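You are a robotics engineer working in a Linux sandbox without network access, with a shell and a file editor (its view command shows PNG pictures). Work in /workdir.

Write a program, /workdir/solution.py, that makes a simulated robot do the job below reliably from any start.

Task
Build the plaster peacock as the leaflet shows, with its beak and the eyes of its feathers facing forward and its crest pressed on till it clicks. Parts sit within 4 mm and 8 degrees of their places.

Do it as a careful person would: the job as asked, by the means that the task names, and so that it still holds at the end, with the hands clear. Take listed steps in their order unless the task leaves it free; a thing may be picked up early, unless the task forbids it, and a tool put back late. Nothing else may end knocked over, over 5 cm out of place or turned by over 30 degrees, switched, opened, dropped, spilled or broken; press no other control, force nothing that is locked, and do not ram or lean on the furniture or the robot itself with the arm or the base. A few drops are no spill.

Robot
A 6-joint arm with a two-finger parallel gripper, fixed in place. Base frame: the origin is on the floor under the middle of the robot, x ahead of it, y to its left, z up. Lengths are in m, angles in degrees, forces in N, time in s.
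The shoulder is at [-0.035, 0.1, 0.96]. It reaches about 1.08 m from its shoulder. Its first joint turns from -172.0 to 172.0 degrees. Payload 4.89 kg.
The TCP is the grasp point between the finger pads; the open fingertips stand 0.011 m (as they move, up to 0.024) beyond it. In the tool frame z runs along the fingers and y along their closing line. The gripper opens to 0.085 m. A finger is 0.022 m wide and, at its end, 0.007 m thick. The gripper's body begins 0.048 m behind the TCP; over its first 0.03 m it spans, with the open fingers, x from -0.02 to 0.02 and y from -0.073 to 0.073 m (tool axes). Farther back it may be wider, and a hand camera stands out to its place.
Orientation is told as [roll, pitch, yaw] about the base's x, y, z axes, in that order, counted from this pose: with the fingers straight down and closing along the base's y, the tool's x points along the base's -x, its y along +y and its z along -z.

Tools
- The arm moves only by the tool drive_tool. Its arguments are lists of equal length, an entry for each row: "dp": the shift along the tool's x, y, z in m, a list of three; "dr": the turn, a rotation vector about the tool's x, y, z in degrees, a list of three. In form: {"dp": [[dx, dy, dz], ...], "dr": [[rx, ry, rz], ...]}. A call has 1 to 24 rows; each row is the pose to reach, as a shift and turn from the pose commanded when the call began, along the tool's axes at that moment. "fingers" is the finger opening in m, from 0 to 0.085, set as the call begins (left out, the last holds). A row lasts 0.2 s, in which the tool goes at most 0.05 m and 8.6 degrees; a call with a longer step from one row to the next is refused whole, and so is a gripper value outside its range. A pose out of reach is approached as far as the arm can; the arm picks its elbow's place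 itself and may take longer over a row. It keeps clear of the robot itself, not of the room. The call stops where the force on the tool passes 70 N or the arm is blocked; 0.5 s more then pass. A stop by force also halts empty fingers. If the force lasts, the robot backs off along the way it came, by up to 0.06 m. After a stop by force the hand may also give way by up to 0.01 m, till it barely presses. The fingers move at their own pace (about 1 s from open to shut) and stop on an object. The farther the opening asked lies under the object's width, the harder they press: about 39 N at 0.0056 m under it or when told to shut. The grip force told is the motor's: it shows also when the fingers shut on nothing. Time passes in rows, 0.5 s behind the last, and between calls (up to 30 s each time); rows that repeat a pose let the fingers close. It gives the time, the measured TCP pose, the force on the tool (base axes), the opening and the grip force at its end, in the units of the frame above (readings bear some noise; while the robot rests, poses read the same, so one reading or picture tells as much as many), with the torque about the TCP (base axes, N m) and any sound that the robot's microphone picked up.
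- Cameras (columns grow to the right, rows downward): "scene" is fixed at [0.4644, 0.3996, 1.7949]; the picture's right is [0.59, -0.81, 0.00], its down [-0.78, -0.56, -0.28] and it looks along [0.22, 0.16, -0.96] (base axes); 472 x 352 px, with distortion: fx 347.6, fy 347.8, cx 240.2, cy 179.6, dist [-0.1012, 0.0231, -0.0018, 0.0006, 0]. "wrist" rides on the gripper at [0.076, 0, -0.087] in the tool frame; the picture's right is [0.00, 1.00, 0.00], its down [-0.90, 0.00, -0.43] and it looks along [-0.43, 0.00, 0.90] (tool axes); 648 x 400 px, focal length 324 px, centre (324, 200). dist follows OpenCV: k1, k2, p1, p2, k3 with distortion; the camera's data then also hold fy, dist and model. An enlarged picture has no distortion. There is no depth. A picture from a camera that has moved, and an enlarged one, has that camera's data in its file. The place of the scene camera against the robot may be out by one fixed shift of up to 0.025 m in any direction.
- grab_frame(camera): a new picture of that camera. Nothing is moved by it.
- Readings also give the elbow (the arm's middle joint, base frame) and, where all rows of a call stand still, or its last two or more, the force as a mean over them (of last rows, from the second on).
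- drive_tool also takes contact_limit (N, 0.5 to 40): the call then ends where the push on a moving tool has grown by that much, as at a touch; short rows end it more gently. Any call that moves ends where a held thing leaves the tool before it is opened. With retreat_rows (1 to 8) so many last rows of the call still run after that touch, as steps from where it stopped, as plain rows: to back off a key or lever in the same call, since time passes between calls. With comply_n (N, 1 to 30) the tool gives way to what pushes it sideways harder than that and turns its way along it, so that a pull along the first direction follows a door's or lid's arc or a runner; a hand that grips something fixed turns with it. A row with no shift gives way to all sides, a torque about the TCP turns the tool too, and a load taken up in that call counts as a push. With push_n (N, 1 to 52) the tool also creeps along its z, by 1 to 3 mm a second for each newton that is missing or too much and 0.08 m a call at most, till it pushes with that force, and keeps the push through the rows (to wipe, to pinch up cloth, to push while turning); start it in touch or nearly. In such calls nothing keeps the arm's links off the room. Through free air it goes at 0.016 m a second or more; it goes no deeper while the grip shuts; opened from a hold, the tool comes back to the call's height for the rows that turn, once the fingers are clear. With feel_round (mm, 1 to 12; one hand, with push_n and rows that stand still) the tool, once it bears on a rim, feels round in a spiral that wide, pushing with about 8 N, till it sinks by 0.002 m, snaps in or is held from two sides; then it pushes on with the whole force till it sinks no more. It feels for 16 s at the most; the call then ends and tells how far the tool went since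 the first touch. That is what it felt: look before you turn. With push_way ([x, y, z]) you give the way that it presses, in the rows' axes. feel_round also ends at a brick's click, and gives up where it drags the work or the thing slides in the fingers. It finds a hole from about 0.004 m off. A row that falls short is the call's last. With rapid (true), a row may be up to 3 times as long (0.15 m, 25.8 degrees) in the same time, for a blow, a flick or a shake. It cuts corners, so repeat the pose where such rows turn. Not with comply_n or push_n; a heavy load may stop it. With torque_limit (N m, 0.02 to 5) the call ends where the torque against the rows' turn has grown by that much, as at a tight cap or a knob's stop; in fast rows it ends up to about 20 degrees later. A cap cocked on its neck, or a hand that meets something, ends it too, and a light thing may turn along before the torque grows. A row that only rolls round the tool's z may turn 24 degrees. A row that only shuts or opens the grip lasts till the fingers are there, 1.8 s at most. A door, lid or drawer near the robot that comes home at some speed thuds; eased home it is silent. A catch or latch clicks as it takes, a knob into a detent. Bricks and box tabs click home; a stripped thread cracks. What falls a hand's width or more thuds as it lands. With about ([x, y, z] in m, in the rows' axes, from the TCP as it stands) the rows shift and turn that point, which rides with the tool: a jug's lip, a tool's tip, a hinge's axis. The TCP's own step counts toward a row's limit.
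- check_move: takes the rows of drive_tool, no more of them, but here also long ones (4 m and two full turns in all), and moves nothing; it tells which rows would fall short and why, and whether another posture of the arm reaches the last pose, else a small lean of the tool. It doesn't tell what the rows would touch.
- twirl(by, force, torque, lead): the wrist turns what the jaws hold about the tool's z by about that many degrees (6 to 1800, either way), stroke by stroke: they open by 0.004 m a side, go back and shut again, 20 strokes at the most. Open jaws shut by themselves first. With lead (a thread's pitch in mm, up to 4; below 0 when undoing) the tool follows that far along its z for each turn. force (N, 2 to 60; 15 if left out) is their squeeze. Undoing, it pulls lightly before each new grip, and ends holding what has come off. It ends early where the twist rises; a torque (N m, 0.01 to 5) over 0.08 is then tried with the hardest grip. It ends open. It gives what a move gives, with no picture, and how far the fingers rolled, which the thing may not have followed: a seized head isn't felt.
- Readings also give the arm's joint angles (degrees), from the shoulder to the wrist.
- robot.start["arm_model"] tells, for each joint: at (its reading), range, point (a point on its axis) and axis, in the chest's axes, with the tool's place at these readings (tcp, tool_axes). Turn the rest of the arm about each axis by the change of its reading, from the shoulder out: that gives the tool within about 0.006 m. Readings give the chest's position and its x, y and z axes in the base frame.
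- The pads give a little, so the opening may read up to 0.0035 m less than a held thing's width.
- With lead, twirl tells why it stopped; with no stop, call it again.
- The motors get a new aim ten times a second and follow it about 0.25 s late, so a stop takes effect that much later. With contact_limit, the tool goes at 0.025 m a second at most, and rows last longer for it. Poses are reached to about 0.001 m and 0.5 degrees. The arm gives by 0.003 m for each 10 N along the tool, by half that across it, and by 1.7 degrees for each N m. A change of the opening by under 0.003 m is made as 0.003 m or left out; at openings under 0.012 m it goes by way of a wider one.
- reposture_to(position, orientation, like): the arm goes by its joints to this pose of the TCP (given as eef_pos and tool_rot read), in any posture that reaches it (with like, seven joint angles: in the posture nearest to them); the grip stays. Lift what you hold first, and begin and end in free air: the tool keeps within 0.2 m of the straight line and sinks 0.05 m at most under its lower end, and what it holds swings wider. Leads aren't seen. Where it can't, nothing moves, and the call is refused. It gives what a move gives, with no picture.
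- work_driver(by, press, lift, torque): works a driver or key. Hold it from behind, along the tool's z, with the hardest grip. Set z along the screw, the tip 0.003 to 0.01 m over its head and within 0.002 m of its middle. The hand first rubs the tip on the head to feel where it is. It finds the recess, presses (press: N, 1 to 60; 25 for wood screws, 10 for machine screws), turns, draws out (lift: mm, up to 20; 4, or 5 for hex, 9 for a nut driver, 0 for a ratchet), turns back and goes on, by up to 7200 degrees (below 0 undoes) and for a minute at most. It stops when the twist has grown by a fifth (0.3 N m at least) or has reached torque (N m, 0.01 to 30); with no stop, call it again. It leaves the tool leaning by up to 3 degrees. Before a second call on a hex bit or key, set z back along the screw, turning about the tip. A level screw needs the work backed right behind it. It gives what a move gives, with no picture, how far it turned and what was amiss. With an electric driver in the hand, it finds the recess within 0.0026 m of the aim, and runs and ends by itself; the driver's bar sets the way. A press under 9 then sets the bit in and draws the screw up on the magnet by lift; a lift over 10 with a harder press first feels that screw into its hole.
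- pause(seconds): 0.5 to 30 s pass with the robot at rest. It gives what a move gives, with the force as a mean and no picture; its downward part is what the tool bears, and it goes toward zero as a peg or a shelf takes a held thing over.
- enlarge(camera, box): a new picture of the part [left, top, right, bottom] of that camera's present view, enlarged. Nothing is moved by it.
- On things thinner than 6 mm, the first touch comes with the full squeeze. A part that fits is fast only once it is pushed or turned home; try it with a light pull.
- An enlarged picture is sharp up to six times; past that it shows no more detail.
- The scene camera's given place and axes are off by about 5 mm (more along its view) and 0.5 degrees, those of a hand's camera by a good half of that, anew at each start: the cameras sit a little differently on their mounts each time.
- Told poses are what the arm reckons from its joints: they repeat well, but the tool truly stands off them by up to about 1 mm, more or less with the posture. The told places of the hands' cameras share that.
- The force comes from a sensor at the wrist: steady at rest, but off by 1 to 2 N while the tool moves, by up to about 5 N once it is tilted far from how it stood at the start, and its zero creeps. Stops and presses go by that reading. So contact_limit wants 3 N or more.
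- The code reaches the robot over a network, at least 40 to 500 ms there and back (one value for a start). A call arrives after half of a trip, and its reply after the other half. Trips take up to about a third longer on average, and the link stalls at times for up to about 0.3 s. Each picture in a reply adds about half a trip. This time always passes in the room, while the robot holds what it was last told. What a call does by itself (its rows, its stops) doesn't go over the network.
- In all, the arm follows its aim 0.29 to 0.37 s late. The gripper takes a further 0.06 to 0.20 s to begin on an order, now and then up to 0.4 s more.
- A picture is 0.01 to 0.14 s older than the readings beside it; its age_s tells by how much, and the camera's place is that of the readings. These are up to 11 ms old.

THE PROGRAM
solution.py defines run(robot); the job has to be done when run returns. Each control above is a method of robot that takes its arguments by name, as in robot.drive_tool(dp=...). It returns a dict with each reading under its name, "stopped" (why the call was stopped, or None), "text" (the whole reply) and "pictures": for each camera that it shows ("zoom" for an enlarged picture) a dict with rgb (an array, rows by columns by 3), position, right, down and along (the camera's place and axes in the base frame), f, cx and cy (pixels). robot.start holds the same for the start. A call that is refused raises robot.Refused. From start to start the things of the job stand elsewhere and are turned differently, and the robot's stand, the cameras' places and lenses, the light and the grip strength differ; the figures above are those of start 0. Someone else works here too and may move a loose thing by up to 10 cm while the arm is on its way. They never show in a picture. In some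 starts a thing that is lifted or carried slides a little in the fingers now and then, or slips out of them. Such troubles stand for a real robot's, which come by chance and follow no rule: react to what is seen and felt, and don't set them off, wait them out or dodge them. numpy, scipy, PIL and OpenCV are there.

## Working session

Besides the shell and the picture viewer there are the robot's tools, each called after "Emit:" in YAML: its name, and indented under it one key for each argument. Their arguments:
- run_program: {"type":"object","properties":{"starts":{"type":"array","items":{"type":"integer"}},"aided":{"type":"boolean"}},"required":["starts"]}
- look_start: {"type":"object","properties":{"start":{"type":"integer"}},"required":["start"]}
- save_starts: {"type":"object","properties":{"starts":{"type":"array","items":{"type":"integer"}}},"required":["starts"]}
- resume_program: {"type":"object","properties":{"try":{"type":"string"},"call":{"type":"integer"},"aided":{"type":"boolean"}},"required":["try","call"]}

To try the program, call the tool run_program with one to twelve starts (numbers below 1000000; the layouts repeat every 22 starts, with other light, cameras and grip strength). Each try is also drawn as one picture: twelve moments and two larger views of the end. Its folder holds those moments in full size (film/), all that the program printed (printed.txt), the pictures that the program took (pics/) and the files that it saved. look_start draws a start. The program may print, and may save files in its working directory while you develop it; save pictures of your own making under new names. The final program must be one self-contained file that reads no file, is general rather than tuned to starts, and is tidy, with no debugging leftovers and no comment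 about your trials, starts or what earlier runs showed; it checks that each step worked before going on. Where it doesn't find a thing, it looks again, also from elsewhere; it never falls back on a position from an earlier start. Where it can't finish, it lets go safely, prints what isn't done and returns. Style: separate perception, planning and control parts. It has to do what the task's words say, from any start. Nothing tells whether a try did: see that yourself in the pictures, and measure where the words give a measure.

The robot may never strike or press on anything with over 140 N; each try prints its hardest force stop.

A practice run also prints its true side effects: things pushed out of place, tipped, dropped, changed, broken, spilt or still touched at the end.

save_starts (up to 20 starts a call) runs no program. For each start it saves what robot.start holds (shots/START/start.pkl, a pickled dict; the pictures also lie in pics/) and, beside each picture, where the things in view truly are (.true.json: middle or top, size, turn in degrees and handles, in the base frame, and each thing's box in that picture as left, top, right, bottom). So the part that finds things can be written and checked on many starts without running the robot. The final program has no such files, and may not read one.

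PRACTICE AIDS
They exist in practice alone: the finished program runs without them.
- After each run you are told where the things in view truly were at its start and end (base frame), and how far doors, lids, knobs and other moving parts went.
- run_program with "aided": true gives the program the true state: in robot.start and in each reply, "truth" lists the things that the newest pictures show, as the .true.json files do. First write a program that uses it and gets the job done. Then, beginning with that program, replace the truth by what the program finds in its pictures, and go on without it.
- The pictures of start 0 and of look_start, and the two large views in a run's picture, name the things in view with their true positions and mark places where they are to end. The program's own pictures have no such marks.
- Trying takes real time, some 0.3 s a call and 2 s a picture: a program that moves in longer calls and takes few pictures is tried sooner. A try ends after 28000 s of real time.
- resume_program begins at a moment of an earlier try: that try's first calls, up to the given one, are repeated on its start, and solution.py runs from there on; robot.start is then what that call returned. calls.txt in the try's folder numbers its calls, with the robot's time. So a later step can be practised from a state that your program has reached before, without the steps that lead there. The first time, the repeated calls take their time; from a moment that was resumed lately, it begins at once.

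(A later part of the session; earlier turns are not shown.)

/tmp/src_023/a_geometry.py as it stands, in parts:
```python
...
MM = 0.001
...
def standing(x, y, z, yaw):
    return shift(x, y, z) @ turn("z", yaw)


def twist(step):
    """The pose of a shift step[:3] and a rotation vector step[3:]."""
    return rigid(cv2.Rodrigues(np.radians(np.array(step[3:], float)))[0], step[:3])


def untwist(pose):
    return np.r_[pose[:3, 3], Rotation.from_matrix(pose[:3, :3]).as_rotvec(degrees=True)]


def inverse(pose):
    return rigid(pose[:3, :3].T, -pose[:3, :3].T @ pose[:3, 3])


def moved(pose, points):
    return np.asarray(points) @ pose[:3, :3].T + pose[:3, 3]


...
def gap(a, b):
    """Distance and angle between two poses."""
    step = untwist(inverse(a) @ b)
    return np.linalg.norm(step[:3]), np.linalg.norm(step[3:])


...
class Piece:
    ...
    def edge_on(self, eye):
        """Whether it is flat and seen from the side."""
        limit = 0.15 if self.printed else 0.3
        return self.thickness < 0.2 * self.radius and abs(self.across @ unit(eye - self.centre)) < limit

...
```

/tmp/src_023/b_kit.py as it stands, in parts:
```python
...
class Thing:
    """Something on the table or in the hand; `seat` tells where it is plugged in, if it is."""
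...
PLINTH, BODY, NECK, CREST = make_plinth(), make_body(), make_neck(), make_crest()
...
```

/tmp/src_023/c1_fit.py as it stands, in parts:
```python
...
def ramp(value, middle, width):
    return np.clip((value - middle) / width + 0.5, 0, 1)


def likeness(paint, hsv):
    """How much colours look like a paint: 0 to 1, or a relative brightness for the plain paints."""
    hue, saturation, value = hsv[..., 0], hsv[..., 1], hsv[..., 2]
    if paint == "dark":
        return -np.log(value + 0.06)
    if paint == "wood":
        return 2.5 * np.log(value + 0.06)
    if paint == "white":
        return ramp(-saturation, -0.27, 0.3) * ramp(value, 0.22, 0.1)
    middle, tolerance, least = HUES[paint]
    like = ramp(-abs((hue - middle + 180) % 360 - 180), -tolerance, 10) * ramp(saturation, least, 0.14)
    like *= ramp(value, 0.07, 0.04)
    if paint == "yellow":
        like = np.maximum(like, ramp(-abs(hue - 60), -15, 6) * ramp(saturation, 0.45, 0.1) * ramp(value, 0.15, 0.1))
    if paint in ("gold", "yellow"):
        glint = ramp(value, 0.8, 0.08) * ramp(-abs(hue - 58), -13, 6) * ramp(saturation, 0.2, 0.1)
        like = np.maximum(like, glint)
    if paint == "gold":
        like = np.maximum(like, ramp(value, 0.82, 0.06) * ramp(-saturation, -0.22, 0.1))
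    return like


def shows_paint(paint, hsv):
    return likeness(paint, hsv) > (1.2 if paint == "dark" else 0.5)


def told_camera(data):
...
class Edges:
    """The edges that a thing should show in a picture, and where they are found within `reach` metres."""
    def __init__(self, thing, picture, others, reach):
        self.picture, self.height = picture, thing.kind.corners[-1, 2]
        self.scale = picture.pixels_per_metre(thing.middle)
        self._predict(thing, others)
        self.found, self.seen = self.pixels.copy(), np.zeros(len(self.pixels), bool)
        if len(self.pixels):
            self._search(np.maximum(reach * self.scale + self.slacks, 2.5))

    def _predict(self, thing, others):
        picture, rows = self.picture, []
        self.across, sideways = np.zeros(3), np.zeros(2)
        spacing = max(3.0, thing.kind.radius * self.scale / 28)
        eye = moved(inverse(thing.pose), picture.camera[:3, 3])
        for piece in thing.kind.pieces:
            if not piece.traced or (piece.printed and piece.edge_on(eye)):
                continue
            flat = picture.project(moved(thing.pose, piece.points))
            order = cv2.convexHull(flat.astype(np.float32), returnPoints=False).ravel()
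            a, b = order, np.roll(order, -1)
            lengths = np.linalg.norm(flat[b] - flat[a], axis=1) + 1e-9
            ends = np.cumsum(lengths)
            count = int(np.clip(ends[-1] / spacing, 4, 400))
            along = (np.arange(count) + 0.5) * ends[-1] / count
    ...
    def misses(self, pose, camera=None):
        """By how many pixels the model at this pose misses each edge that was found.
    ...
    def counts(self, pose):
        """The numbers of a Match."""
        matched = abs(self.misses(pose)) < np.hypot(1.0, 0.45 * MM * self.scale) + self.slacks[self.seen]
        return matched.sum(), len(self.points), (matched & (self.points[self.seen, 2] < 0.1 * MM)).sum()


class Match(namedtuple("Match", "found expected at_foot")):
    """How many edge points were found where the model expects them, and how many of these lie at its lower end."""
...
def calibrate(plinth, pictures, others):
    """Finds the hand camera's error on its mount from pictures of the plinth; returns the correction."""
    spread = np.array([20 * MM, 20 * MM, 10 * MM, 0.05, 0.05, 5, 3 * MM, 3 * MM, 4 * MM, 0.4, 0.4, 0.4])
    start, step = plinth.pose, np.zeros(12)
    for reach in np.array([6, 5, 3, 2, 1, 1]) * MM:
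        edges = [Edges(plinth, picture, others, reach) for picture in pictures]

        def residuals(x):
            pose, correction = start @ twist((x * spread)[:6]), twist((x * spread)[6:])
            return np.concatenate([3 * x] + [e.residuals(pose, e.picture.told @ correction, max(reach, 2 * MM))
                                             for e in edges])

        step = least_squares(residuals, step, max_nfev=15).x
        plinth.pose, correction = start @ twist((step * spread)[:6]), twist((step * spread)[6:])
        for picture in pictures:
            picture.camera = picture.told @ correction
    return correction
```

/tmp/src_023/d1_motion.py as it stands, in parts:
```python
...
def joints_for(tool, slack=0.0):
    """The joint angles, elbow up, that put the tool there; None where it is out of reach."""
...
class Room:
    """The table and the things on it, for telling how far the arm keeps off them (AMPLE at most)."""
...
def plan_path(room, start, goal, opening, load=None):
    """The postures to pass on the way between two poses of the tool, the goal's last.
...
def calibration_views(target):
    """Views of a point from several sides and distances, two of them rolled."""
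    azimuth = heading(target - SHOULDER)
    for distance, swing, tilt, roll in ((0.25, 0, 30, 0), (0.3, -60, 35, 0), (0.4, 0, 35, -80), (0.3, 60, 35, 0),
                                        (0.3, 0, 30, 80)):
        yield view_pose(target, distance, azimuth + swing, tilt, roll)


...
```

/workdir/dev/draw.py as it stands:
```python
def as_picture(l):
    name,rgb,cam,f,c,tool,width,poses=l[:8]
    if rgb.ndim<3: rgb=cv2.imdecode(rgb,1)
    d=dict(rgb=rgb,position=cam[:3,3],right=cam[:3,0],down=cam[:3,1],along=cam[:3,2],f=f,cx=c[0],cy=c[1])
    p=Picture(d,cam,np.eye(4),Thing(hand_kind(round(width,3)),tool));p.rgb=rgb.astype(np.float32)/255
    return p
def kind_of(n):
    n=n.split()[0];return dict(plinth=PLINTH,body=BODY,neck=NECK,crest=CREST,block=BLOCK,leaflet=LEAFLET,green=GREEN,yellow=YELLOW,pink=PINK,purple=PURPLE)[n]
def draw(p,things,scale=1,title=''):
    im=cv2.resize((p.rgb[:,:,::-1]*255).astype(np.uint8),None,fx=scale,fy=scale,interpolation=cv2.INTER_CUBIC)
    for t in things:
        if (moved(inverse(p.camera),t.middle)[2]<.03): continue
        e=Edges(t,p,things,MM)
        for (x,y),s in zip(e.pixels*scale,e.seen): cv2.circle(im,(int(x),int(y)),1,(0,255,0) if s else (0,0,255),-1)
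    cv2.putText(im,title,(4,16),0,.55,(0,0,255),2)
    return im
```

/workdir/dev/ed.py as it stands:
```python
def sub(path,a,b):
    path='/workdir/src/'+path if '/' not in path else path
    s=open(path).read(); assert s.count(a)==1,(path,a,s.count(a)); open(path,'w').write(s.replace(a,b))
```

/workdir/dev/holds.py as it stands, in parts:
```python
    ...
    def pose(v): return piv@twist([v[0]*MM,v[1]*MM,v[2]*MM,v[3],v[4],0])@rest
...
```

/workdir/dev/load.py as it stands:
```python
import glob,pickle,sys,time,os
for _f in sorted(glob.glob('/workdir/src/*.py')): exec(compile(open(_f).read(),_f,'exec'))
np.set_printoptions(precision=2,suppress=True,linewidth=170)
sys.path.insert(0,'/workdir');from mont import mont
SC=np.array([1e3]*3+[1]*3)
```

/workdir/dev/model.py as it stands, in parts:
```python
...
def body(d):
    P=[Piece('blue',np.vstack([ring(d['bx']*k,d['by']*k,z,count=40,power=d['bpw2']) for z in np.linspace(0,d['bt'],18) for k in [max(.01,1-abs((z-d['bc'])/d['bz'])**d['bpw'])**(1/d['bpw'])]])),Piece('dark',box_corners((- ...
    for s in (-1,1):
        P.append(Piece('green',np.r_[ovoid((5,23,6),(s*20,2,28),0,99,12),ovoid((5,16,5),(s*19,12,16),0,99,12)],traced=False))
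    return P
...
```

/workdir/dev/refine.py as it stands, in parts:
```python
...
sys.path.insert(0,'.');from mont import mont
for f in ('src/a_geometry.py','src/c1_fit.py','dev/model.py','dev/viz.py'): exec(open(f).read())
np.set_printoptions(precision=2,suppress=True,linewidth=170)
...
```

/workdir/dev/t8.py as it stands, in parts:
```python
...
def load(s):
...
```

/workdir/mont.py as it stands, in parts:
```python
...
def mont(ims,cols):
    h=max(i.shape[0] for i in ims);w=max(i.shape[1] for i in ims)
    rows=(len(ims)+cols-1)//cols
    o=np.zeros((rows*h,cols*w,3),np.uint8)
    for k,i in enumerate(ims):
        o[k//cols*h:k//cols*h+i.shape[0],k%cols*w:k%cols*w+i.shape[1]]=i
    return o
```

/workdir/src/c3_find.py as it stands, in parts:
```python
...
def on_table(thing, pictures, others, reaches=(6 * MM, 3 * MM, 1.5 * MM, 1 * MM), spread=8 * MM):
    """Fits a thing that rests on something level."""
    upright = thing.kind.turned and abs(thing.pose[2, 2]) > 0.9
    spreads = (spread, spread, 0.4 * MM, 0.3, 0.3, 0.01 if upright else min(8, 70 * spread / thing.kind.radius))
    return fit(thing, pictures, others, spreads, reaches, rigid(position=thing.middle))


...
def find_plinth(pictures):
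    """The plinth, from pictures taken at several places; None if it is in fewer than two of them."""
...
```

View /workdir/m0.png

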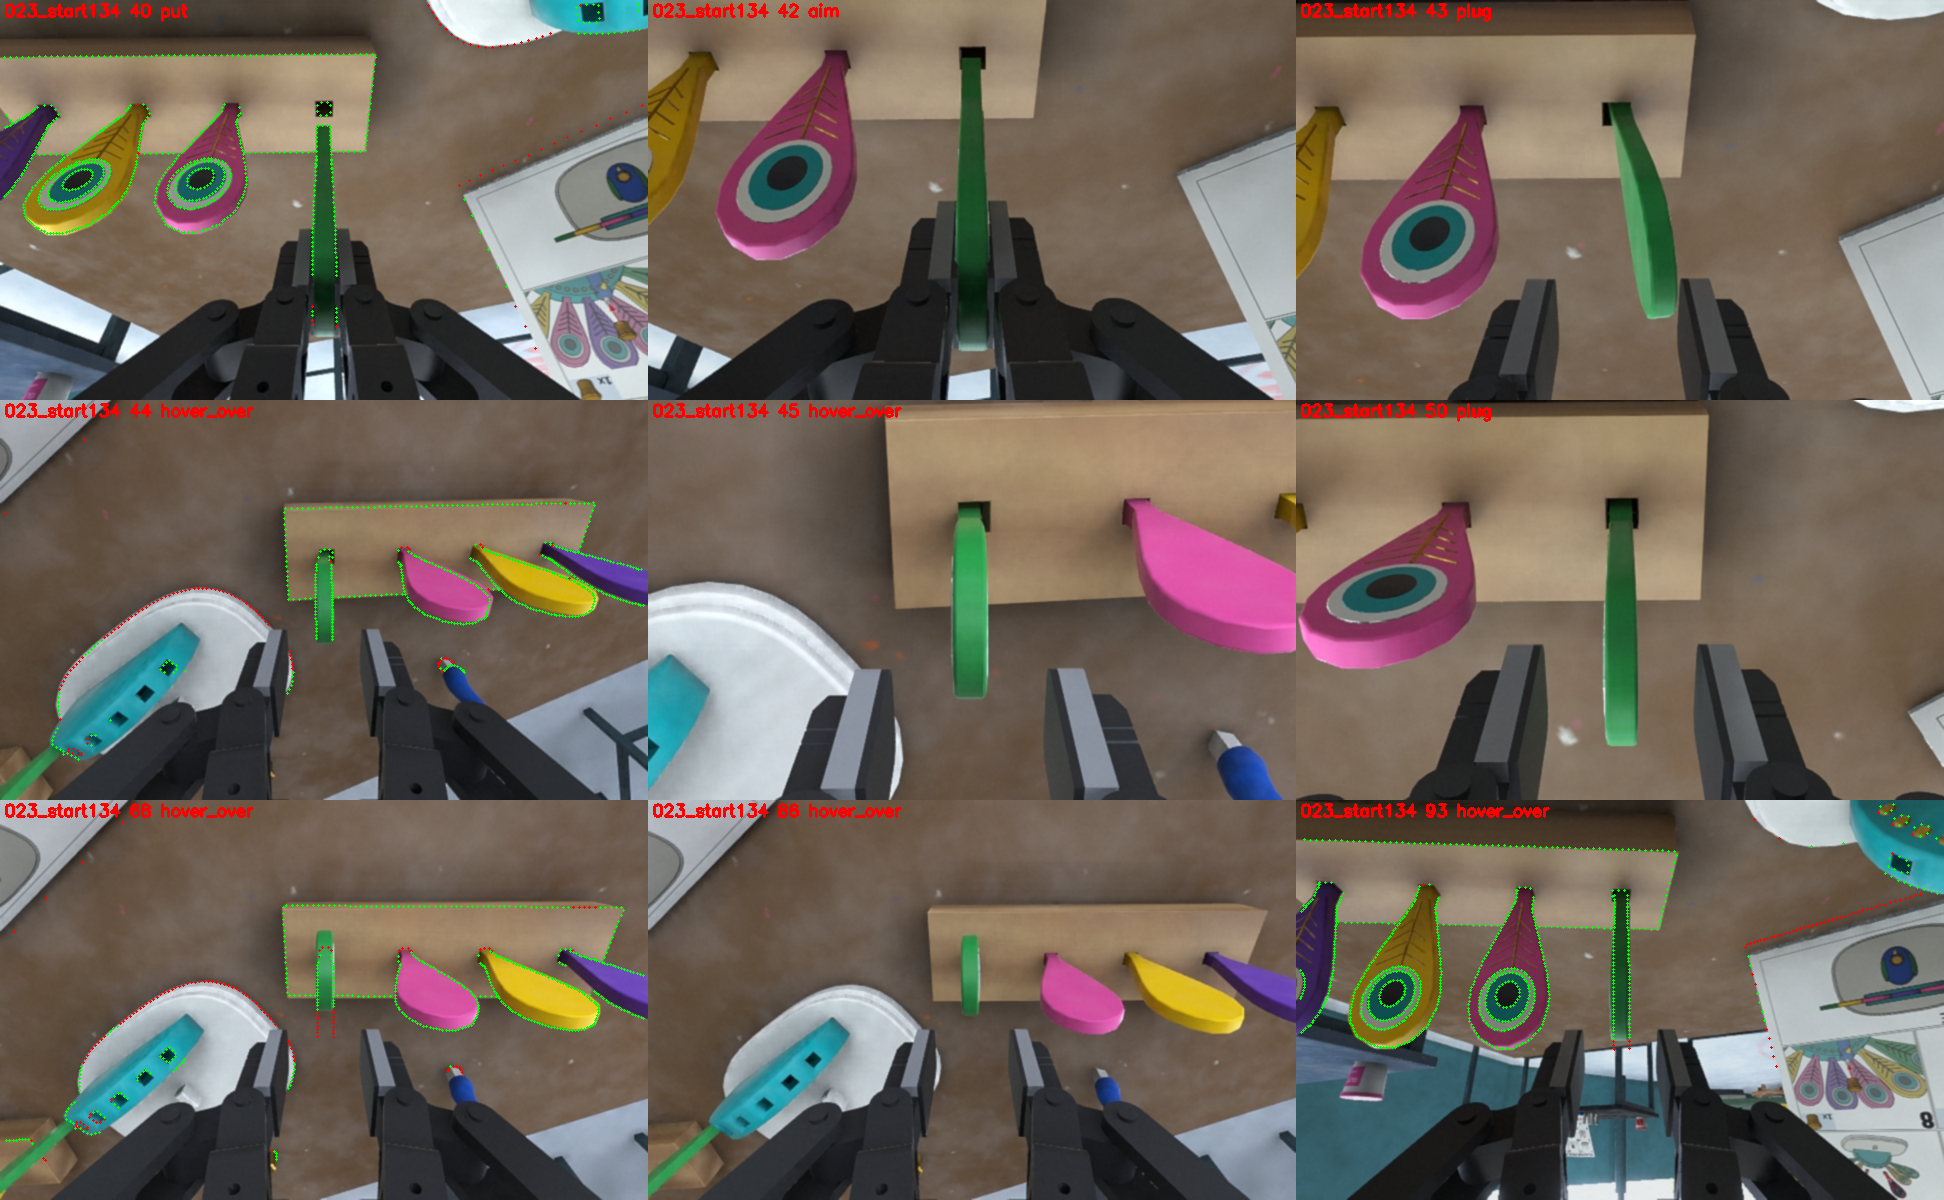

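```bash
cd /workdir && cp -r src /tmp/src_024 && cat > dev/t26.py <<'EOF'
# replays the plinth fits of debug runs
exec(open('/workdir/dev/load.py').read());exec(open('/workdir/dev/draw.py').read())
from multiprocessing import Pool
if 'v' in sys.argv: exec(open('/tmp/var.py').read())
def one(d):
    log=pickle.load(open(d+'/log.pkl','rb'));TR=pickle.load(open(d+'/truth.pkl','rb'));out=[];rng=np.random.default_rng(0)
    for line in open(d+'/debug.txt'):
        m=re.search(r'#\[([\d, ]+)\] on_table plinth ([\d.]+)/(\d+)',line)
        if not m: continue
        for i in map(int,m[1].split(',')):
            l=log[i];p=as_picture(l);th=[Thing(kind_of(a),b) for a,b in l[7]];t=next(x for x in th if x.kind is PLINTH)
            x=[x for x in (TR[i] if TR else None) or [] if 'plinth' in x['name']]
            if x and np.linalg.norm(x[0]['centre']-t.middle)>4*MM: continue
            old=t.pose;t.pose=old@standing(*rng.normal(0,.7*MM,2),0,rng.normal(0,.3))
            mm=on_table(t,[p],th,np.array([4,2,1,.6])*MM,1*MM)
            e=Edges(t,p,th,MM);w=e.paints=='white';ms=np.full(len(w),np.nan);ms[e.seen]=e.misses(t.pose)/e.scale*1e3
            out.append((d[5:],i,mm.share,mm.expected,np.linalg.norm((x[0]['centre']-t.middle)[:2])*1e3 if x else np.nan,e.seen[w].mean() if w.any() else np.nan,np.nanmedian(ms[w]) if e.seen[w].any() else np.nan))
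    return out
ds=sum((sorted(glob.glob(f'runs/{a}*')) for a in sys.argv[1:] if a!='v'),[])
with Pool(2) as P: RR=P.map(one,ds)
for d,R in zip(ds,RR):
    if R: a=np.array([r[2:] for r in R]);print(d[5:],len(R),'share mean %.2f min %.2f'%(a[:,0].mean(),a[:,0].min()),'err %.2f max %.2f'%(np.nanmean(a[:,2]),np.nanmax(a[:,2])),'white seen %.2f bias %.2f'%(np.nanmean(a[:,3]),np.nanmean(a[:,4])),[r[1] for r in R if r[2]<.6][:8])
EOF
python dev/t26.py 022 023 2>&1 | grep -v Warn
cat > /tmp/var.py <<'EOF'
_old=likeness
def likeness(paint,hsv):
    if paint=='white': return 0.6*np.log(hsv[...,2]+.06)-3.5*np.minimum(hsv[...,1],.45)
    return _old(paint,hsv)
EOF
python dev/t26.py 022 023 v 2>&1 | grep -v Warn
```

```text
022_start110 22 share mean 0.90 min 0.66 err 0.77 max 1.67 white seen 0.96 bias -0.18 []
022_start111 23 share mean 0.95 min 0.82 err 0.76 max 1.27 white seen 0.99 bias -0.16 []
022_start118 35 share mean 0.91 min 0.78 err 1.25 max 2.27 white seen 1.00 bias -0.04 []
022_start124 43 share mean 0.88 min 0.58 err 0.67 max 1.35 white seen 1.00 bias -0.05 [137, 167]
023_start134 37 share mean 0.62 min 0.24 err 0.58 max 1.42 white seen 0.48 bias -0.03 [24, 29, 52, 70, 96, 98, 121, 126]
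023_start139 22 share mean 0.88 min 0.74 err 0.35 max 0.71 white seen 1.00 bias 0.14 []
023_start140 23 share mean 0.94 min 0.64 err 0.81 max 1.39 white seen 1.00 bias -0.04 []
023_start141 22 share mean 0.65 min 0.43 err 0.79 max 1.61 white seen 0.43 bias -0.18 [46, 51, 55, 57, 77, 114, 119]
023_start150 11 share mean 0.67 min 0.50 err 0.37 max 0.81 white seen 0.42 bias -0.11 [28, 32, 49, 66, 83]
022_start110 22 share mean 0.93 min 0.67 err 0.78 max 1.68 white seen 1.00 bias -0.20 []
022_start111 23 share mean 0.95 min 0.82 err 0.76 max 1.27 white seen 1.00 bias -0.15 []
022_start118 35 share mean 0.91 min 0.78 err 1.25 max 2.27 white seen 1.00 bias -0.04 []
022_start124 43 share mean 0.89 min 0.58 err 0.66 max 1.35 white seen 1.00 bias -0.06 [137, 167]
023_start134 37 share mean 0.85 min 0.43 err 0.57 max 1.45 white seen 1.00 bias 0.05 [178, 183, 185]
023_start139 22 share mean 0.88 min 0.74 err 0.34 max 0.71 white seen 1.00 bias 0.14 []
023_start140 23 share mean 0.94 min 0.64 err 0.80 max 1.39 white seen 1.00 bias -0.04 []
023_start141 22 share mean 0.97 min 0.89 err 0.80 max 1.61 white seen 1.00 bias 0.03 []
023_start150 11 share mean 0.95 min 0.94 err 0.37 max 0.82 white seen 1.00 bias -0.04 []
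```

```bash
cd /workdir && cat dev/ed.py && python - <<'EOF'
exec(open('/workdir/dev/ed.py').read())
sub('c1_fit.py','''        return ramp(-saturation, -0.27, 0.3) * ramp(value, 0.22, 0.1)
''','''        return 0.6 * np.log(value + 0.06) - 3.5 * np.minimum(saturation, 0.45)
''')
sub('c1_fit.py','''def shows_paint(paint, hsv):
''','''def shows_paint(paint, hsv):
    if paint == "white":
        return (hsv[..., 1] < 0.27) & (hsv[..., 2] > 0.22)
''')
EOF
cat > dev/t27.py <<'EOF'
# replays first_look of debug runs
exec(open('/workdir/dev/load.py').read());exec(open('/workdir/dev/draw.py').read())
from multiprocessing import Pool
if 'v' in sys.argv: exec(open('/tmp/var.py').read())
def one(d):
    log=pickle.load(open(d+'/log.pkl','rb'))
    def pic(l):
        p=as_picture(l);p.told=p.camera=l[8];return p
    if len(log[0])<9 or log[0][0]!='overview': return d[5:],'-'
    first=next(i for i,l in enumerate(log) if l[0]=='fan_pictures');fans=list(itertools.takewhile(lambda l:l[0]=='fan_pictures',log[first:first+5]))
    ov=[pic(l) for l in log[:3]];pl=find_plinth(ov)
    if not pl: return d[5:],'no plinth'
    P=[pic(l) for l in fans];p0=pl.pose;th=[pl]+[Thing(kind_of(a),b) for a,b in fans[0][7] if a=='leaflet']
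    c=calibrate(pl,P,th);sh=[Match(*Edges(pl,p,th,MM).counts(pl.pose)).share for p in P]
    TR=pickle.load(open(d+'/truth.pkl','rb')) if os.path.exists(d+'/truth.pkl') else None
    x=[x for x in (TR[0] if TR else None) or [] if 'plinth' in x['name']]
    if 'p' in sys.argv: cv2.imwrite('m0.png',mont([draw(p,th) for p in ov+P],3))
    return d[5:],'moved',untwist(inverse(p0)@pl.pose)[[0,1,2,5]]*[1e3,1e3,1e3,1],'corr',untwist(c)*SC,np.array(sh),'z %.1f'%(pl.pose[2,3]*1e3),(x[0]['centre']-pl.middle)*1e3 if x else ''
np.set_printoptions(precision=1)
ds=[d for d in sum((sorted(glob.glob(f'runs/{a}*')) for a in sys.argv[1:] if a not in 'vp'),[]) if os.path.exists(d+'/log.pkl')]
with Pool(2) as P:
    for r in P.map(one,ds): print(*r)
EOF
python dev/t27.py 016 017 022 023
```

```text
def sub(path,a,b):
    path='/workdir/src/'+path if '/' not in path else path
    s=open(path).read(); assert s.count(a)==1,(path,a,s.count(a)); open(path,'w').write(s.replace(a,b))Traceback (most recent call last):
  File "/workdir/dev/t27.py", line 22, in <module>
    for r in P.map(one,ds): print(*r)
                            ~~~~~^^^^
TypeError: print() argument after * must be an iterable, not NoneType
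```

```bash
cd /workdir && sed -i "s/if l\[0\]=='fan_pictures');fans/if l[0] not in ('overview','<listcomp>'));fans/; s/lambda l:l\[0\]=='fan_pictures'/lambda l:l[0]==log[first][0]/" dev/t27.py && python dev/t27.py 016 017 022 023
```

```text
016_start10 moved [5.7 0.2 1.9 0.5] corr [ 2.4 -1.  -4.2  0.1 -0.2  0. ] [0.9 0.9 0.9 1.  1. ] z 740.7 
016_start11 moved [-0.5  0.7 -0.1  0.3] corr [ 0.1  0.2 -2.1 -0.  -0.1 -0. ] [1.  1.  1.  0.9 1. ] z 740.5 
016_start12 moved [-3.3  3.3 -2.2 -1.5] corr [ 0.7 -1.7  0.3 -0.2  0.2 -0. ] [0.7 1.  0.7 0.9 0.7] z 739.5 
016_start4 moved [-2.2 -2.4 -0.1  0.3] corr [ 0.2 -2.1 -2.4  0.  -0.3 -0.1] [1.  0.9 1.  1.  1. ] z 740.0 
016_start5 moved [ 0.  -0.5  3.3  0.7] corr [-2.5  1.2 -0.9 -0.   0.2  0.1] [0.9 0.9 0.9 1.  0.9] z 740.1 
016_start6 moved [-4.1  0.1 -5.2  0.4] corr [ 2.1 -1.8  2.9  0.1  0.2 -0. ] [0.9 0.8 1.  0.7 0.9] z 740.0 
016_start7 moved [-2.7 -5.5  3.5  0.2] corr [-1.9 -0.9 -5.4 -0.2  0.5 -0. ] [0.9 0.7 1.  0.6 0.9] z 740.6 
016_start8 moved [ 1.  -3.7  8.8 -0.5] corr [-0.6  4.1 -9.1  0.  -0.  -0.1] [1.  0.8 1.  0.8 0.9] z 741.0 
016_start9 moved [-0.9 -5.4  3.7  0.9] corr [-2.4  2.3 -1.8 -0.3  0.6  0.1] [0.9 0.8 1.  1.  0.9] z 740.0 
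017_start13 moved [1.4 0.3 1.1 0. ] corr [-0.6 -1.3 -2.  -0.4  0.  -0.1] [1.  1.  1.  0.8 1. ] z 739.9 
017_start14 moved [-0.7  5.  -5.6 -0.5] corr [-1.2  1.2  6.3  0.1  0.2 -0.4] [1.  0.8 1.  0.7 0.9] z 740.4 
017_start15 moved [-0.8 -2.  -0.5  0.3] corr [-2.  -2.5 -0.7 -0.1  0.1 -0. ] [1.  1.  1.  0.7 1. ] z 740.5 
017_start16 moved [-7.2  5.8  3.7  0. ] corr [ 4.7 -3.3 -7.6 -0.   0.  -0.2] [1.  1.  1.  0.9 1. ] z 740.2 
017_start17 moved [-6.7  0.7 -0.1 -0.4] corr [ 1.6 -1.3 -3.7  0.1 -0.1  0.1] [1.  0.9 0.7 1.  0.9] z 739.8 
017_start18 moved [-1.  -0.  -0.3  0.6] corr [-1.5  0.  -0.4  0.1  0.2 -0.1] [1.  0.8 1.  0.7 0.9] z 740.5 
017_start19 moved [-2.2 -3.7  1.6  0.7] corr [ 3.2  2.1 -2.2 -0.1 -0.1  0.2] [0.9 1.  1.  0.9 0.9] z 738.8 
017_start20 moved [ 4.2 -6.1  0.9 -0.2] corr [ 0.3  0.7 -1.4 -0.3 -0.6 -0.2] [1.  1.  1.  0.9 1. ] z 739.5 
017_start21 moved [-3.  -4.5  4.1  0.2] corr [ 1.1  4.  -2.3 -0.2  0.2  0.2] [1.  0.7 0.9 0.9 1. ] z 740.1 
022_start110 moved [ 1.1 -2.9 -0.8  0.8] corr [0.5 2.9 0.  0.3 0.2 0.1] [0.9 0.8 0.9 1.  0.9] z 740.0 [-0.1 -0.3  0. ]
022_start111 moved [-5.2  4.   2.  -0.2] corr [ 0.6  0.1 -5.3  0.3  0.3  0.1] [1.  1.  1.  0.9 1. ] z 740.1 [ 0.5  1.  -0.1]
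022_start118 moved [-7.   0.2  2.2  1.4] corr [ 3.6  2.1  0.1 -0.1  0.3  0.3] [0.9 0.8 1.  0.7 0.8] z 740.1 [-1.1  0.1 -0.1]
022_start124 moved [-1.7  1.8 -1.6  2.6] corr [-1.5  0.2  1.  -0.1  0.4  0.3] [0.9 0.8 0.9 0.7 0.9] z 740.5 [-0.  -0.3 -0.6]
023_start134 moved [-0.5  1.4  7.   0.6] corr [ 0.7  0.6 -6.6 -0.4 -0.1  0.3] [0.8 0.8 0.9 0.9 0.8] z 739.8 [-0.2  0.4  0.2]
023_start139 moved [-2.4  1.5  3.3  1.5] corr [-1.6  1.9 -1.5 -0.1  0.4  0.2] [1.  0.8 1.  0.8 0.9] z 740.2 [ 0.5  0.1 -0.2]
023_start140 moved [-0.8 -2.  -1.9 -0.5] corr [ 0.5 -0.1 -0.1  0.1  0.1 -0.1] [0.9 0.8 1.  0.7 0.9] z 739.6 [-0.4 -0.4  0.4]
023_start141 moved [-0.3 -5.3  5.7  0.4] corr [-1.3  2.3 -3.8 -0.3  0.4  0.1] [1.  0.8 1.  1.  1. ] z 741.0 [ 0.3 -0.5 -1. ]
023_start146 moved [-2.5 -5.6  0.   1.3] corr [-1.3  4.  -3.5  0.9  0.5  0.1] [0.9 0.1 0.1] z 743.1 [-8.3  0.7 -3.1]
023_start150 moved [-5.2  2.9 -3.1 -0.7] corr [-0.7  0.2  2.   0.   0.4  0. ] [0.9 0.8 0.9 0.7 0.9] z 740.3 [-0.4  0.3 -0.4]
```

```bash
cd /workdir && python dev/t27.py 023_start146 p
```

```text
023_start146 moved [-2.5 -5.6  0.   1.3] corr [-1.3  4.  -3.5  0.9  0.5  0.1] [0.9 0.1 0.1] z 743.1 [-8.3  0.7 -3.1]
```

View /workdir/m0.png

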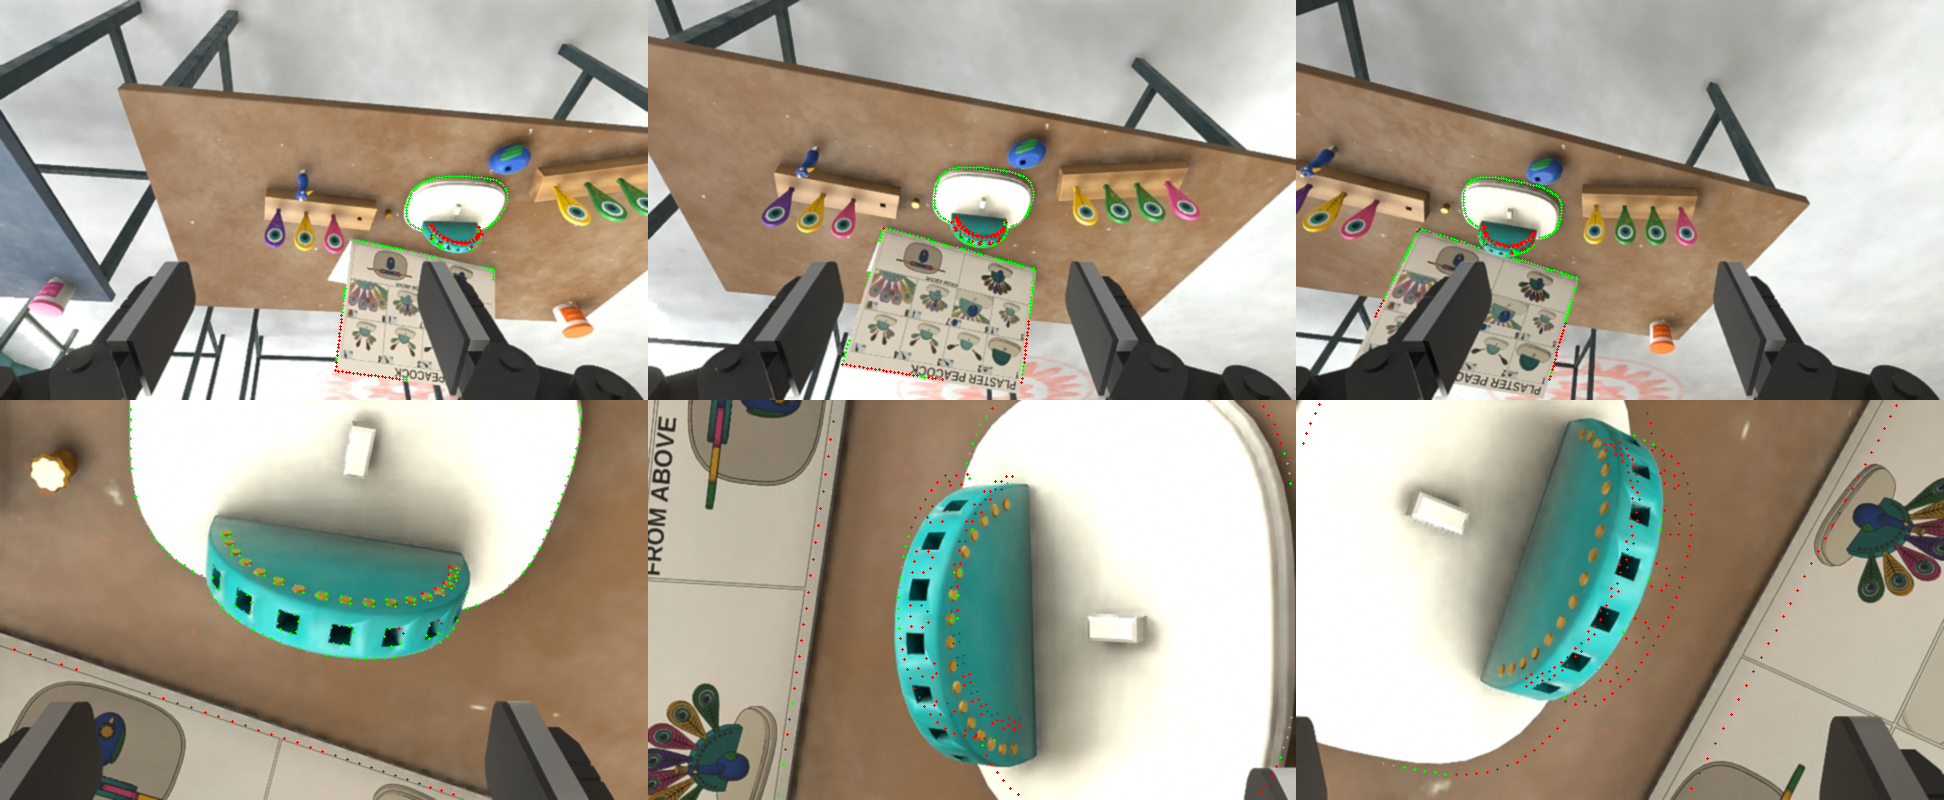

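```bash
cd /workdir && python - <<'EOF'
exec(open('/workdir/dev/ed.py').read())
sub('c1_fit.py','self._predict(thing, others)','self._predict(thing, others, reach)')
sub('c1_fit.py','def _predict(self, thing, others):','def _predict(self, thing, others, reach):')
sub('c1_fit.py','if not piece.traced or (piece.printed and piece.edge_on(eye)):','if not piece.traced or (piece.printed and (piece.radius < reach or piece.edge_on(eye))):')
sub('c1_fit.py','for reach in np.array([6, 5, 3, 2, 1, 1]) * MM:','for reach in np.array([24, 18, 12, 8, 5, 3, 2, 1, 1]) * MM:')
EOF
cat > dev/t28.py <<'EOF'
# calibration under random camera errors
exec(open('/workdir/dev/load.py').read());exec(open('/workdir/dev/draw.py').read())
from multiprocessing import Pool
if 'v' in sys.argv: exec(open('/tmp/var.py').read())
def one(d):
    log=pickle.load(open(d+'/log.pkl','rb'));rng=np.random.default_rng(len(log));out=[];ref=None
    def pic(l,E):
        p=as_picture(l);p.told=p.camera=l[8]@E;return p
    first=next(i for i,l in enumerate(log) if l[0] not in ('overview','<listcomp>'));fans=list(itertools.takewhile(lambda l:l[0]==log[first][0],log[first:first+5]))
    p0=next(b for a,b in fans[0][7] if a=='plinth')
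    for k in range(5):
        E=twist(rng.normal(0,1,6)*[3*MM,3*MM,4*MM,.3,.3,.3]*(k>0));pl=Thing(PLINTH,p0@standing(*rng.normal(0,4*MM,3)*(k>0),rng.normal(0,1)*(k>0)))
        P=[pic(l,E) for l in fans];c=calibrate(pl,P,[pl]);sh=[Match(*Edges(pl,p,[pl],MM).counts(pl.pose)).share for p in P]
        if k==0: ref=pl.pose;out.append(f'{len(P)} {untwist(c)*SC} z {ref[2,3]*1e3:.1f} {ref[:2,3]*1e3}')
        out.append('%.2f/%.1f'%(min(sh),gap(ref,pl.pose)[0]*1e3))
    return d[5:],*out
np.set_printoptions(precision=1)
ds=[d for d in sum((sorted(glob.glob(f'runs/{a}*')) for a in sys.argv[1:] if a not in 'vp'),[]) if os.path.exists(d+'/log.pkl')]
with Pool(2) as P:
    for r in P.map(one,ds): print(*r)
EOF
time python dev/t28.py 016 017 022 023
```

```text
016_start10 5 [ 2.4 -1.  -4.3  0.1 -0.2  0. ] z 740.7 [531.4 596. ] 0.90/0.0 0.89/0.1 0.90/0.1 0.88/0.3 0.89/0.2
016_start11 5 [ 0.1  0.2 -2.1 -0.  -0.1 -0. ] z 740.5 [490.7 521.7] 0.93/0.0 0.94/0.2 0.94/0.2 0.93/0.1 0.93/0.1
016_start12 5 [ 0.7 -1.7  0.3 -0.2  0.2 -0. ] z 739.5 [543.5 686.1] 0.67/0.0 0.66/0.0 0.66/0.1 0.65/0.2 0.65/0.2
016_start4 5 [ 0.2 -2.1 -2.3  0.  -0.3 -0.1] z 739.9 [460.1 599.2] 0.93/0.0 0.92/0.2 0.93/0.1 0.93/0.2 0.95/0.3
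016_start5 5 [-2.5  1.3 -0.9 -0.   0.2  0.1] z 740.1 [541.6 672.5] 0.85/0.0 0.86/0.1 0.85/0.1 0.85/0.2 0.88/0.2
016_start6 5 [ 2.1 -1.8  2.9  0.1  0.2 -0. ] z 740.0 [479.1 537.2] 0.66/0.0 0.66/0.3 0.66/0.1 0.66/0.1 0.66/0.1
016_start7 5 [-1.9 -0.9 -5.4 -0.2  0.5 -0. ] z 740.6 [634.8 640.4] 0.63/0.0 0.63/0.0 0.63/0.0 0.63/0.2 0.63/0.1
016_start8 5 [-0.6  4.1 -9.   0.  -0.  -0.1] z 741.0 [569.2 575.3] 0.77/0.0 0.78/0.1 0.75/0.0 0.79/0.3 0.80/0.1
016_start9 5 [-2.4  2.3 -1.9 -0.3  0.6  0.1] z 740.0 [520.6 653.2] 0.81/0.0 0.81/0.1 0.81/0.0 0.82/0.2 0.80/0.2
017_start13 5 [-0.6 -1.3 -2.  -0.4  0.  -0.1] z 739.9 [503.1 592.8] 0.85/0.0 0.84/0.1 0.85/0.0 0.84/0.2 0.86/0.2
017_start14 5 [-1.2  1.2  6.3  0.1  0.2 -0.4] z 740.4 [531.  759.6] 0.68/0.0 0.68/0.1 0.68/0.1 0.68/0.3 0.67/0.2
017_start15 5 [-2.  -2.5 -0.7 -0.1  0.1 -0. ] z 740.5 [519.7 586.2] 0.70/0.0 0.70/0.2 0.71/0.2 0.71/0.1 0.71/0.1
017_start16 5 [ 4.7 -3.3 -7.4 -0.   0.  -0.2] z 740.2 [540.1 620.3] 0.89/0.0 0.88/0.1 0.89/0.1 0.89/0.1 0.90/0.1
017_start17 5 [ 1.6 -1.3 -3.8  0.2 -0.1  0.1] z 739.8 [554.9 551.9] 0.73/0.0 0.72/0.1 0.73/0.1 0.72/0.2 0.73/0.1
017_start18 5 [-1.5  0.  -0.4  0.   0.2 -0.1] z 740.5 [564.8 684.5] 0.68/0.0 0.67/0.1 0.68/0.1 0.67/0.2 0.68/0.1
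017_start19 5 [ 3.2  2.1 -2.2 -0.1 -0.1  0.2] z 738.8 [618.2 511.1] 0.93/0.0 0.93/0.1 0.93/0.1 0.93/0.2 0.93/0.2
017_start20 5 [ 0.3  0.7 -1.4 -0.3 -0.6 -0.2] z 739.6 [539.8 654.3] 0.89/0.0 0.90/0.1 0.89/0.2 0.89/0.2 0.90/0.3
017_start21 5 [ 1.1  4.  -2.3 -0.2  0.2  0.2] z 740.1 [453.5 627.6] 0.69/0.0 0.69/0.1 0.69/0.1 0.69/0.1 0.70/0.1
022_start110 5 [0.5 2.9 0.1 0.3 0.3 0.1] z 740.0 [581.2 662.4] 0.79/0.0 0.77/0.3 0.78/0.1 0.79/0.1 0.78/0.2
022_start111 5 [ 0.6  0.1 -5.3  0.3  0.3  0.1] z 740.1 [537.5 633.9] 0.90/0.0 0.90/0.1 0.90/0.0 0.90/0.1 0.92/0.1
022_start118 5 [ 3.6  2.   0.1 -0.1  0.3  0.3] z 740.1 [570.2 574.8] 0.67/0.0 0.67/0.2 0.67/0.2 0.67/0.1 0.67/0.1
022_start124 5 [-1.5  0.2  1.  -0.1  0.4  0.3] z 740.5 [531.  759.3] 0.67/0.0 0.67/0.2 0.67/0.1 0.67/0.1 0.67/0.1
023_start134 5 [ 0.7  0.7 -6.6 -0.4 -0.1  0.3] z 739.8 [545.3 679.5] 0.79/0.0 0.79/0.0 0.79/0.1 0.79/0.1 0.80/0.1
023_start139 5 [-1.6  1.9 -1.5 -0.1  0.4  0.2] z 740.2 [634.5 639.8] 0.78/0.0 0.79/0.0 0.78/0.1 0.78/0.2 0.78/0.0
023_start140 5 [ 0.5 -0.1 -0.1  0.1  0.1 -0.1] z 739.6 [569.4 575.3] 0.72/0.0 0.74/0.1 0.72/0.0 0.71/0.2 0.73/0.0
023_start141 5 [-1.3  2.3 -3.8 -0.3  0.4  0.1] z 740.9 [520.7 653.4] 0.80/0.0 0.81/0.1 0.80/0.1 0.81/0.0 0.81/0.1
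023_start146 3 [ 6.7 -2.4 -1.4  0.5  0.4 -0.1] z 739.0 [531.  759.7] 0.83/0.0 0.83/2.7 0.82/1.3 0.83/4.9 0.82/4.3
023_start150 5 [-0.7  0.2  2.   0.   0.4  0. ] z 740.4 [564.4 684.7] 0.66/0.0 0.66/0.2 0.66/0.2 0.66/0.1 0.66/0.0
real	1m39.195s
user	3m14.760s
sys	0m0.558s
```

```bash
cd /workdir && grep -h "fell short\|held up" runs/*/debug.txt | head; cat > /tmp/a.py <<'EOF'
exec(open('/workdir/dev/load.py').read())
log=pickle.load(open('runs/023_start141/log.pkl','rb'));l=log[121]
th=[Thing(kind_of(a),b) for a,b in l[7]];pl=next(t for t in th if t.kind is PLINTH);body=next(t for t in th if t.kind is BODY)
print('at',joints_for(l[5],12))
for v in calibration_views(moved(pl.pose,PLINTH.painted_centre)):
    try: print(joints_for(v,3),np.array(plan_path(Room([t for t in th if t is not body],.741),l[5],v,.051,(BODY,inverse(l[5])@body.pose))))
    except NoWay as e: print(e)
for i in (120,121,122,123): print(i,joints_for(log[i][5],30))
EOF
python /tmp/a.py; grep -n "c33[4-9]\|c34[0-9]" runs/023_start141/debug.txt | cut -c1-200
```

```text
1113 c338 TROUBLE the arm was held up: it fell short
 927 c341 TROUBLE the arm was held up: it fell short
160: 894 c334     #[120] fit_held body 0.94/147 [ 0.1 -0.1  0.   0.1 -0.   0.1]  TRUE [-1.   2.8 -2. ] tilt 1/0.4
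161: 894 c334     #[119] on_table plinth 0.41/86 [ 0.9  0.3 -0.1 -0.1  0.   0.1]  TRUE [-1.4  0.  -0.9] tilt 0/0.1
162: 894 c334 TROUBLE the plinth is not where it was
163: 894 c334 STOCK
164: 927 c341 TROUBLE the arm was held up: it fell short
165: 927 c341 STOCK
166: 950 c349     #[122, 123] on_table plinth 0.08/116 [ 8.2 -7.3 -0.   0.   0.   0.9]  TRUE [-8.5  7.8 -1. ] tilt 0/0.0Traceback (most recent call last):
  File "/tmp/a.py", line 3, in <module>
    th=[Thing(kind_of(a),b) for a,b in l[7]];pl=next(t for t in th if t.kind is PLINTH);body=next(t for t in th if t.kind is BODY)
              ^^^^^^^
NameError: name 'kind_of' is not defined
```

```bash
cd /workdir && sed -i "1s/.*/exec(open('\/workdir\/dev\/load.py').read());exec(open('\/workdir\/dev\/draw.py').read())/" /tmp/a.py && python /tmp/a.py; grep -l "fell short" runs/*/debug.txt; grep -B6 -A3 "fell short" runs/022*/debug.txt | cut -c1-220
```

```text
at [ 41.45  23.57  93.68 122.22  88.37 -12.6 ]
[ 41.77  24.14  93.72 122.24  89.05 -12.16] [[ 41.77  24.14  93.72 122.24  89.05 -12.16]]
[ 51.45  23.35  89.57 118.05  97.98  57.12] [[ 41.45  23.57  93.68 122.22  88.37 -12.6 ]
 [ 41.45  21.33  90.51 116.81  88.37 -12.6 ]
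 [ 51.45  23.35  89.57 118.05  97.98  57.12]
 [ 51.45  23.35  89.57 118.05  97.98  57.12]]
[ 53.87   0.98 121.61 152.89 115.06 -79.03] [[ 53.87   0.98 121.61 152.89 115.06 -79.03]]
[ 32.44  22.97  89.1  113.48  80.62 -81.41] [[ 32.44  22.97  89.1  113.48  80.62 -81.41]]
[ 24.73  13.07 112.85 134.94  56.02  46.76] [[ 24.73  13.07 112.85 134.94  56.02  46.76]]
120 [ 54.58  54.07  56.84  93.13 114.95 126.38]
121 [ 41.45  23.57  93.68 122.22  88.37 -12.6 ]
122 [ 41.74  24.09  93.76 122.15  89.07 -12.13]
123 [ 51.52  23.44  89.42 117.79  98.13  57.38]
runs/020_start6/debug.txt
runs/023_start141/debug.txt
```

```bash
cd /workdir && cat runs/*/printed.txt | grep -v "^ *[0-9]" | sed 's/green\|yellow\|pink\|purple/X/' | sort | uniq -c | sort -rn | head -20; grep -l "slipped" runs/*/debug.txt runs/*/printed.txt
```

```text
     18  lift None
     16 Trouble: the X feather does not find its seat.
     10 Trouble: there is no way to put the X feather down.
     10     []
      8 The X feather does not sit right.
      7 Trouble: the plinth's place is unclear.
      6 Trouble: the X feather is hard to make out in the fingers.
      6         ...,
      6 
      5 Trouble: the crest is hard to make out in the fingers.
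      5 Not done: X feather, yellow feather, pink feather, purple feather, body, neck, crest.
      4 Trouble: the plinth is not where it was.
      4 Trouble: the fingers got no proper hold of the X feather.
      4 Trouble: the crest did not click.
      4 Trouble: the X feather is not where it was.
      4    fit crest [0. 0. 0. 0. 0. 0.] 0.0 (not kept)
      3 take X feather 0 5.8 tool in part [   0.     -0.33   94.     -0.      0.   -180.  ]
      3 chest axes: [[1.0, 0.0, 0.0], [0.0, 1.0, 0.0], [0.0, 0.0, 1.0]]
      3 Traceback (most recent call last):
      3 The peacock is built.
```

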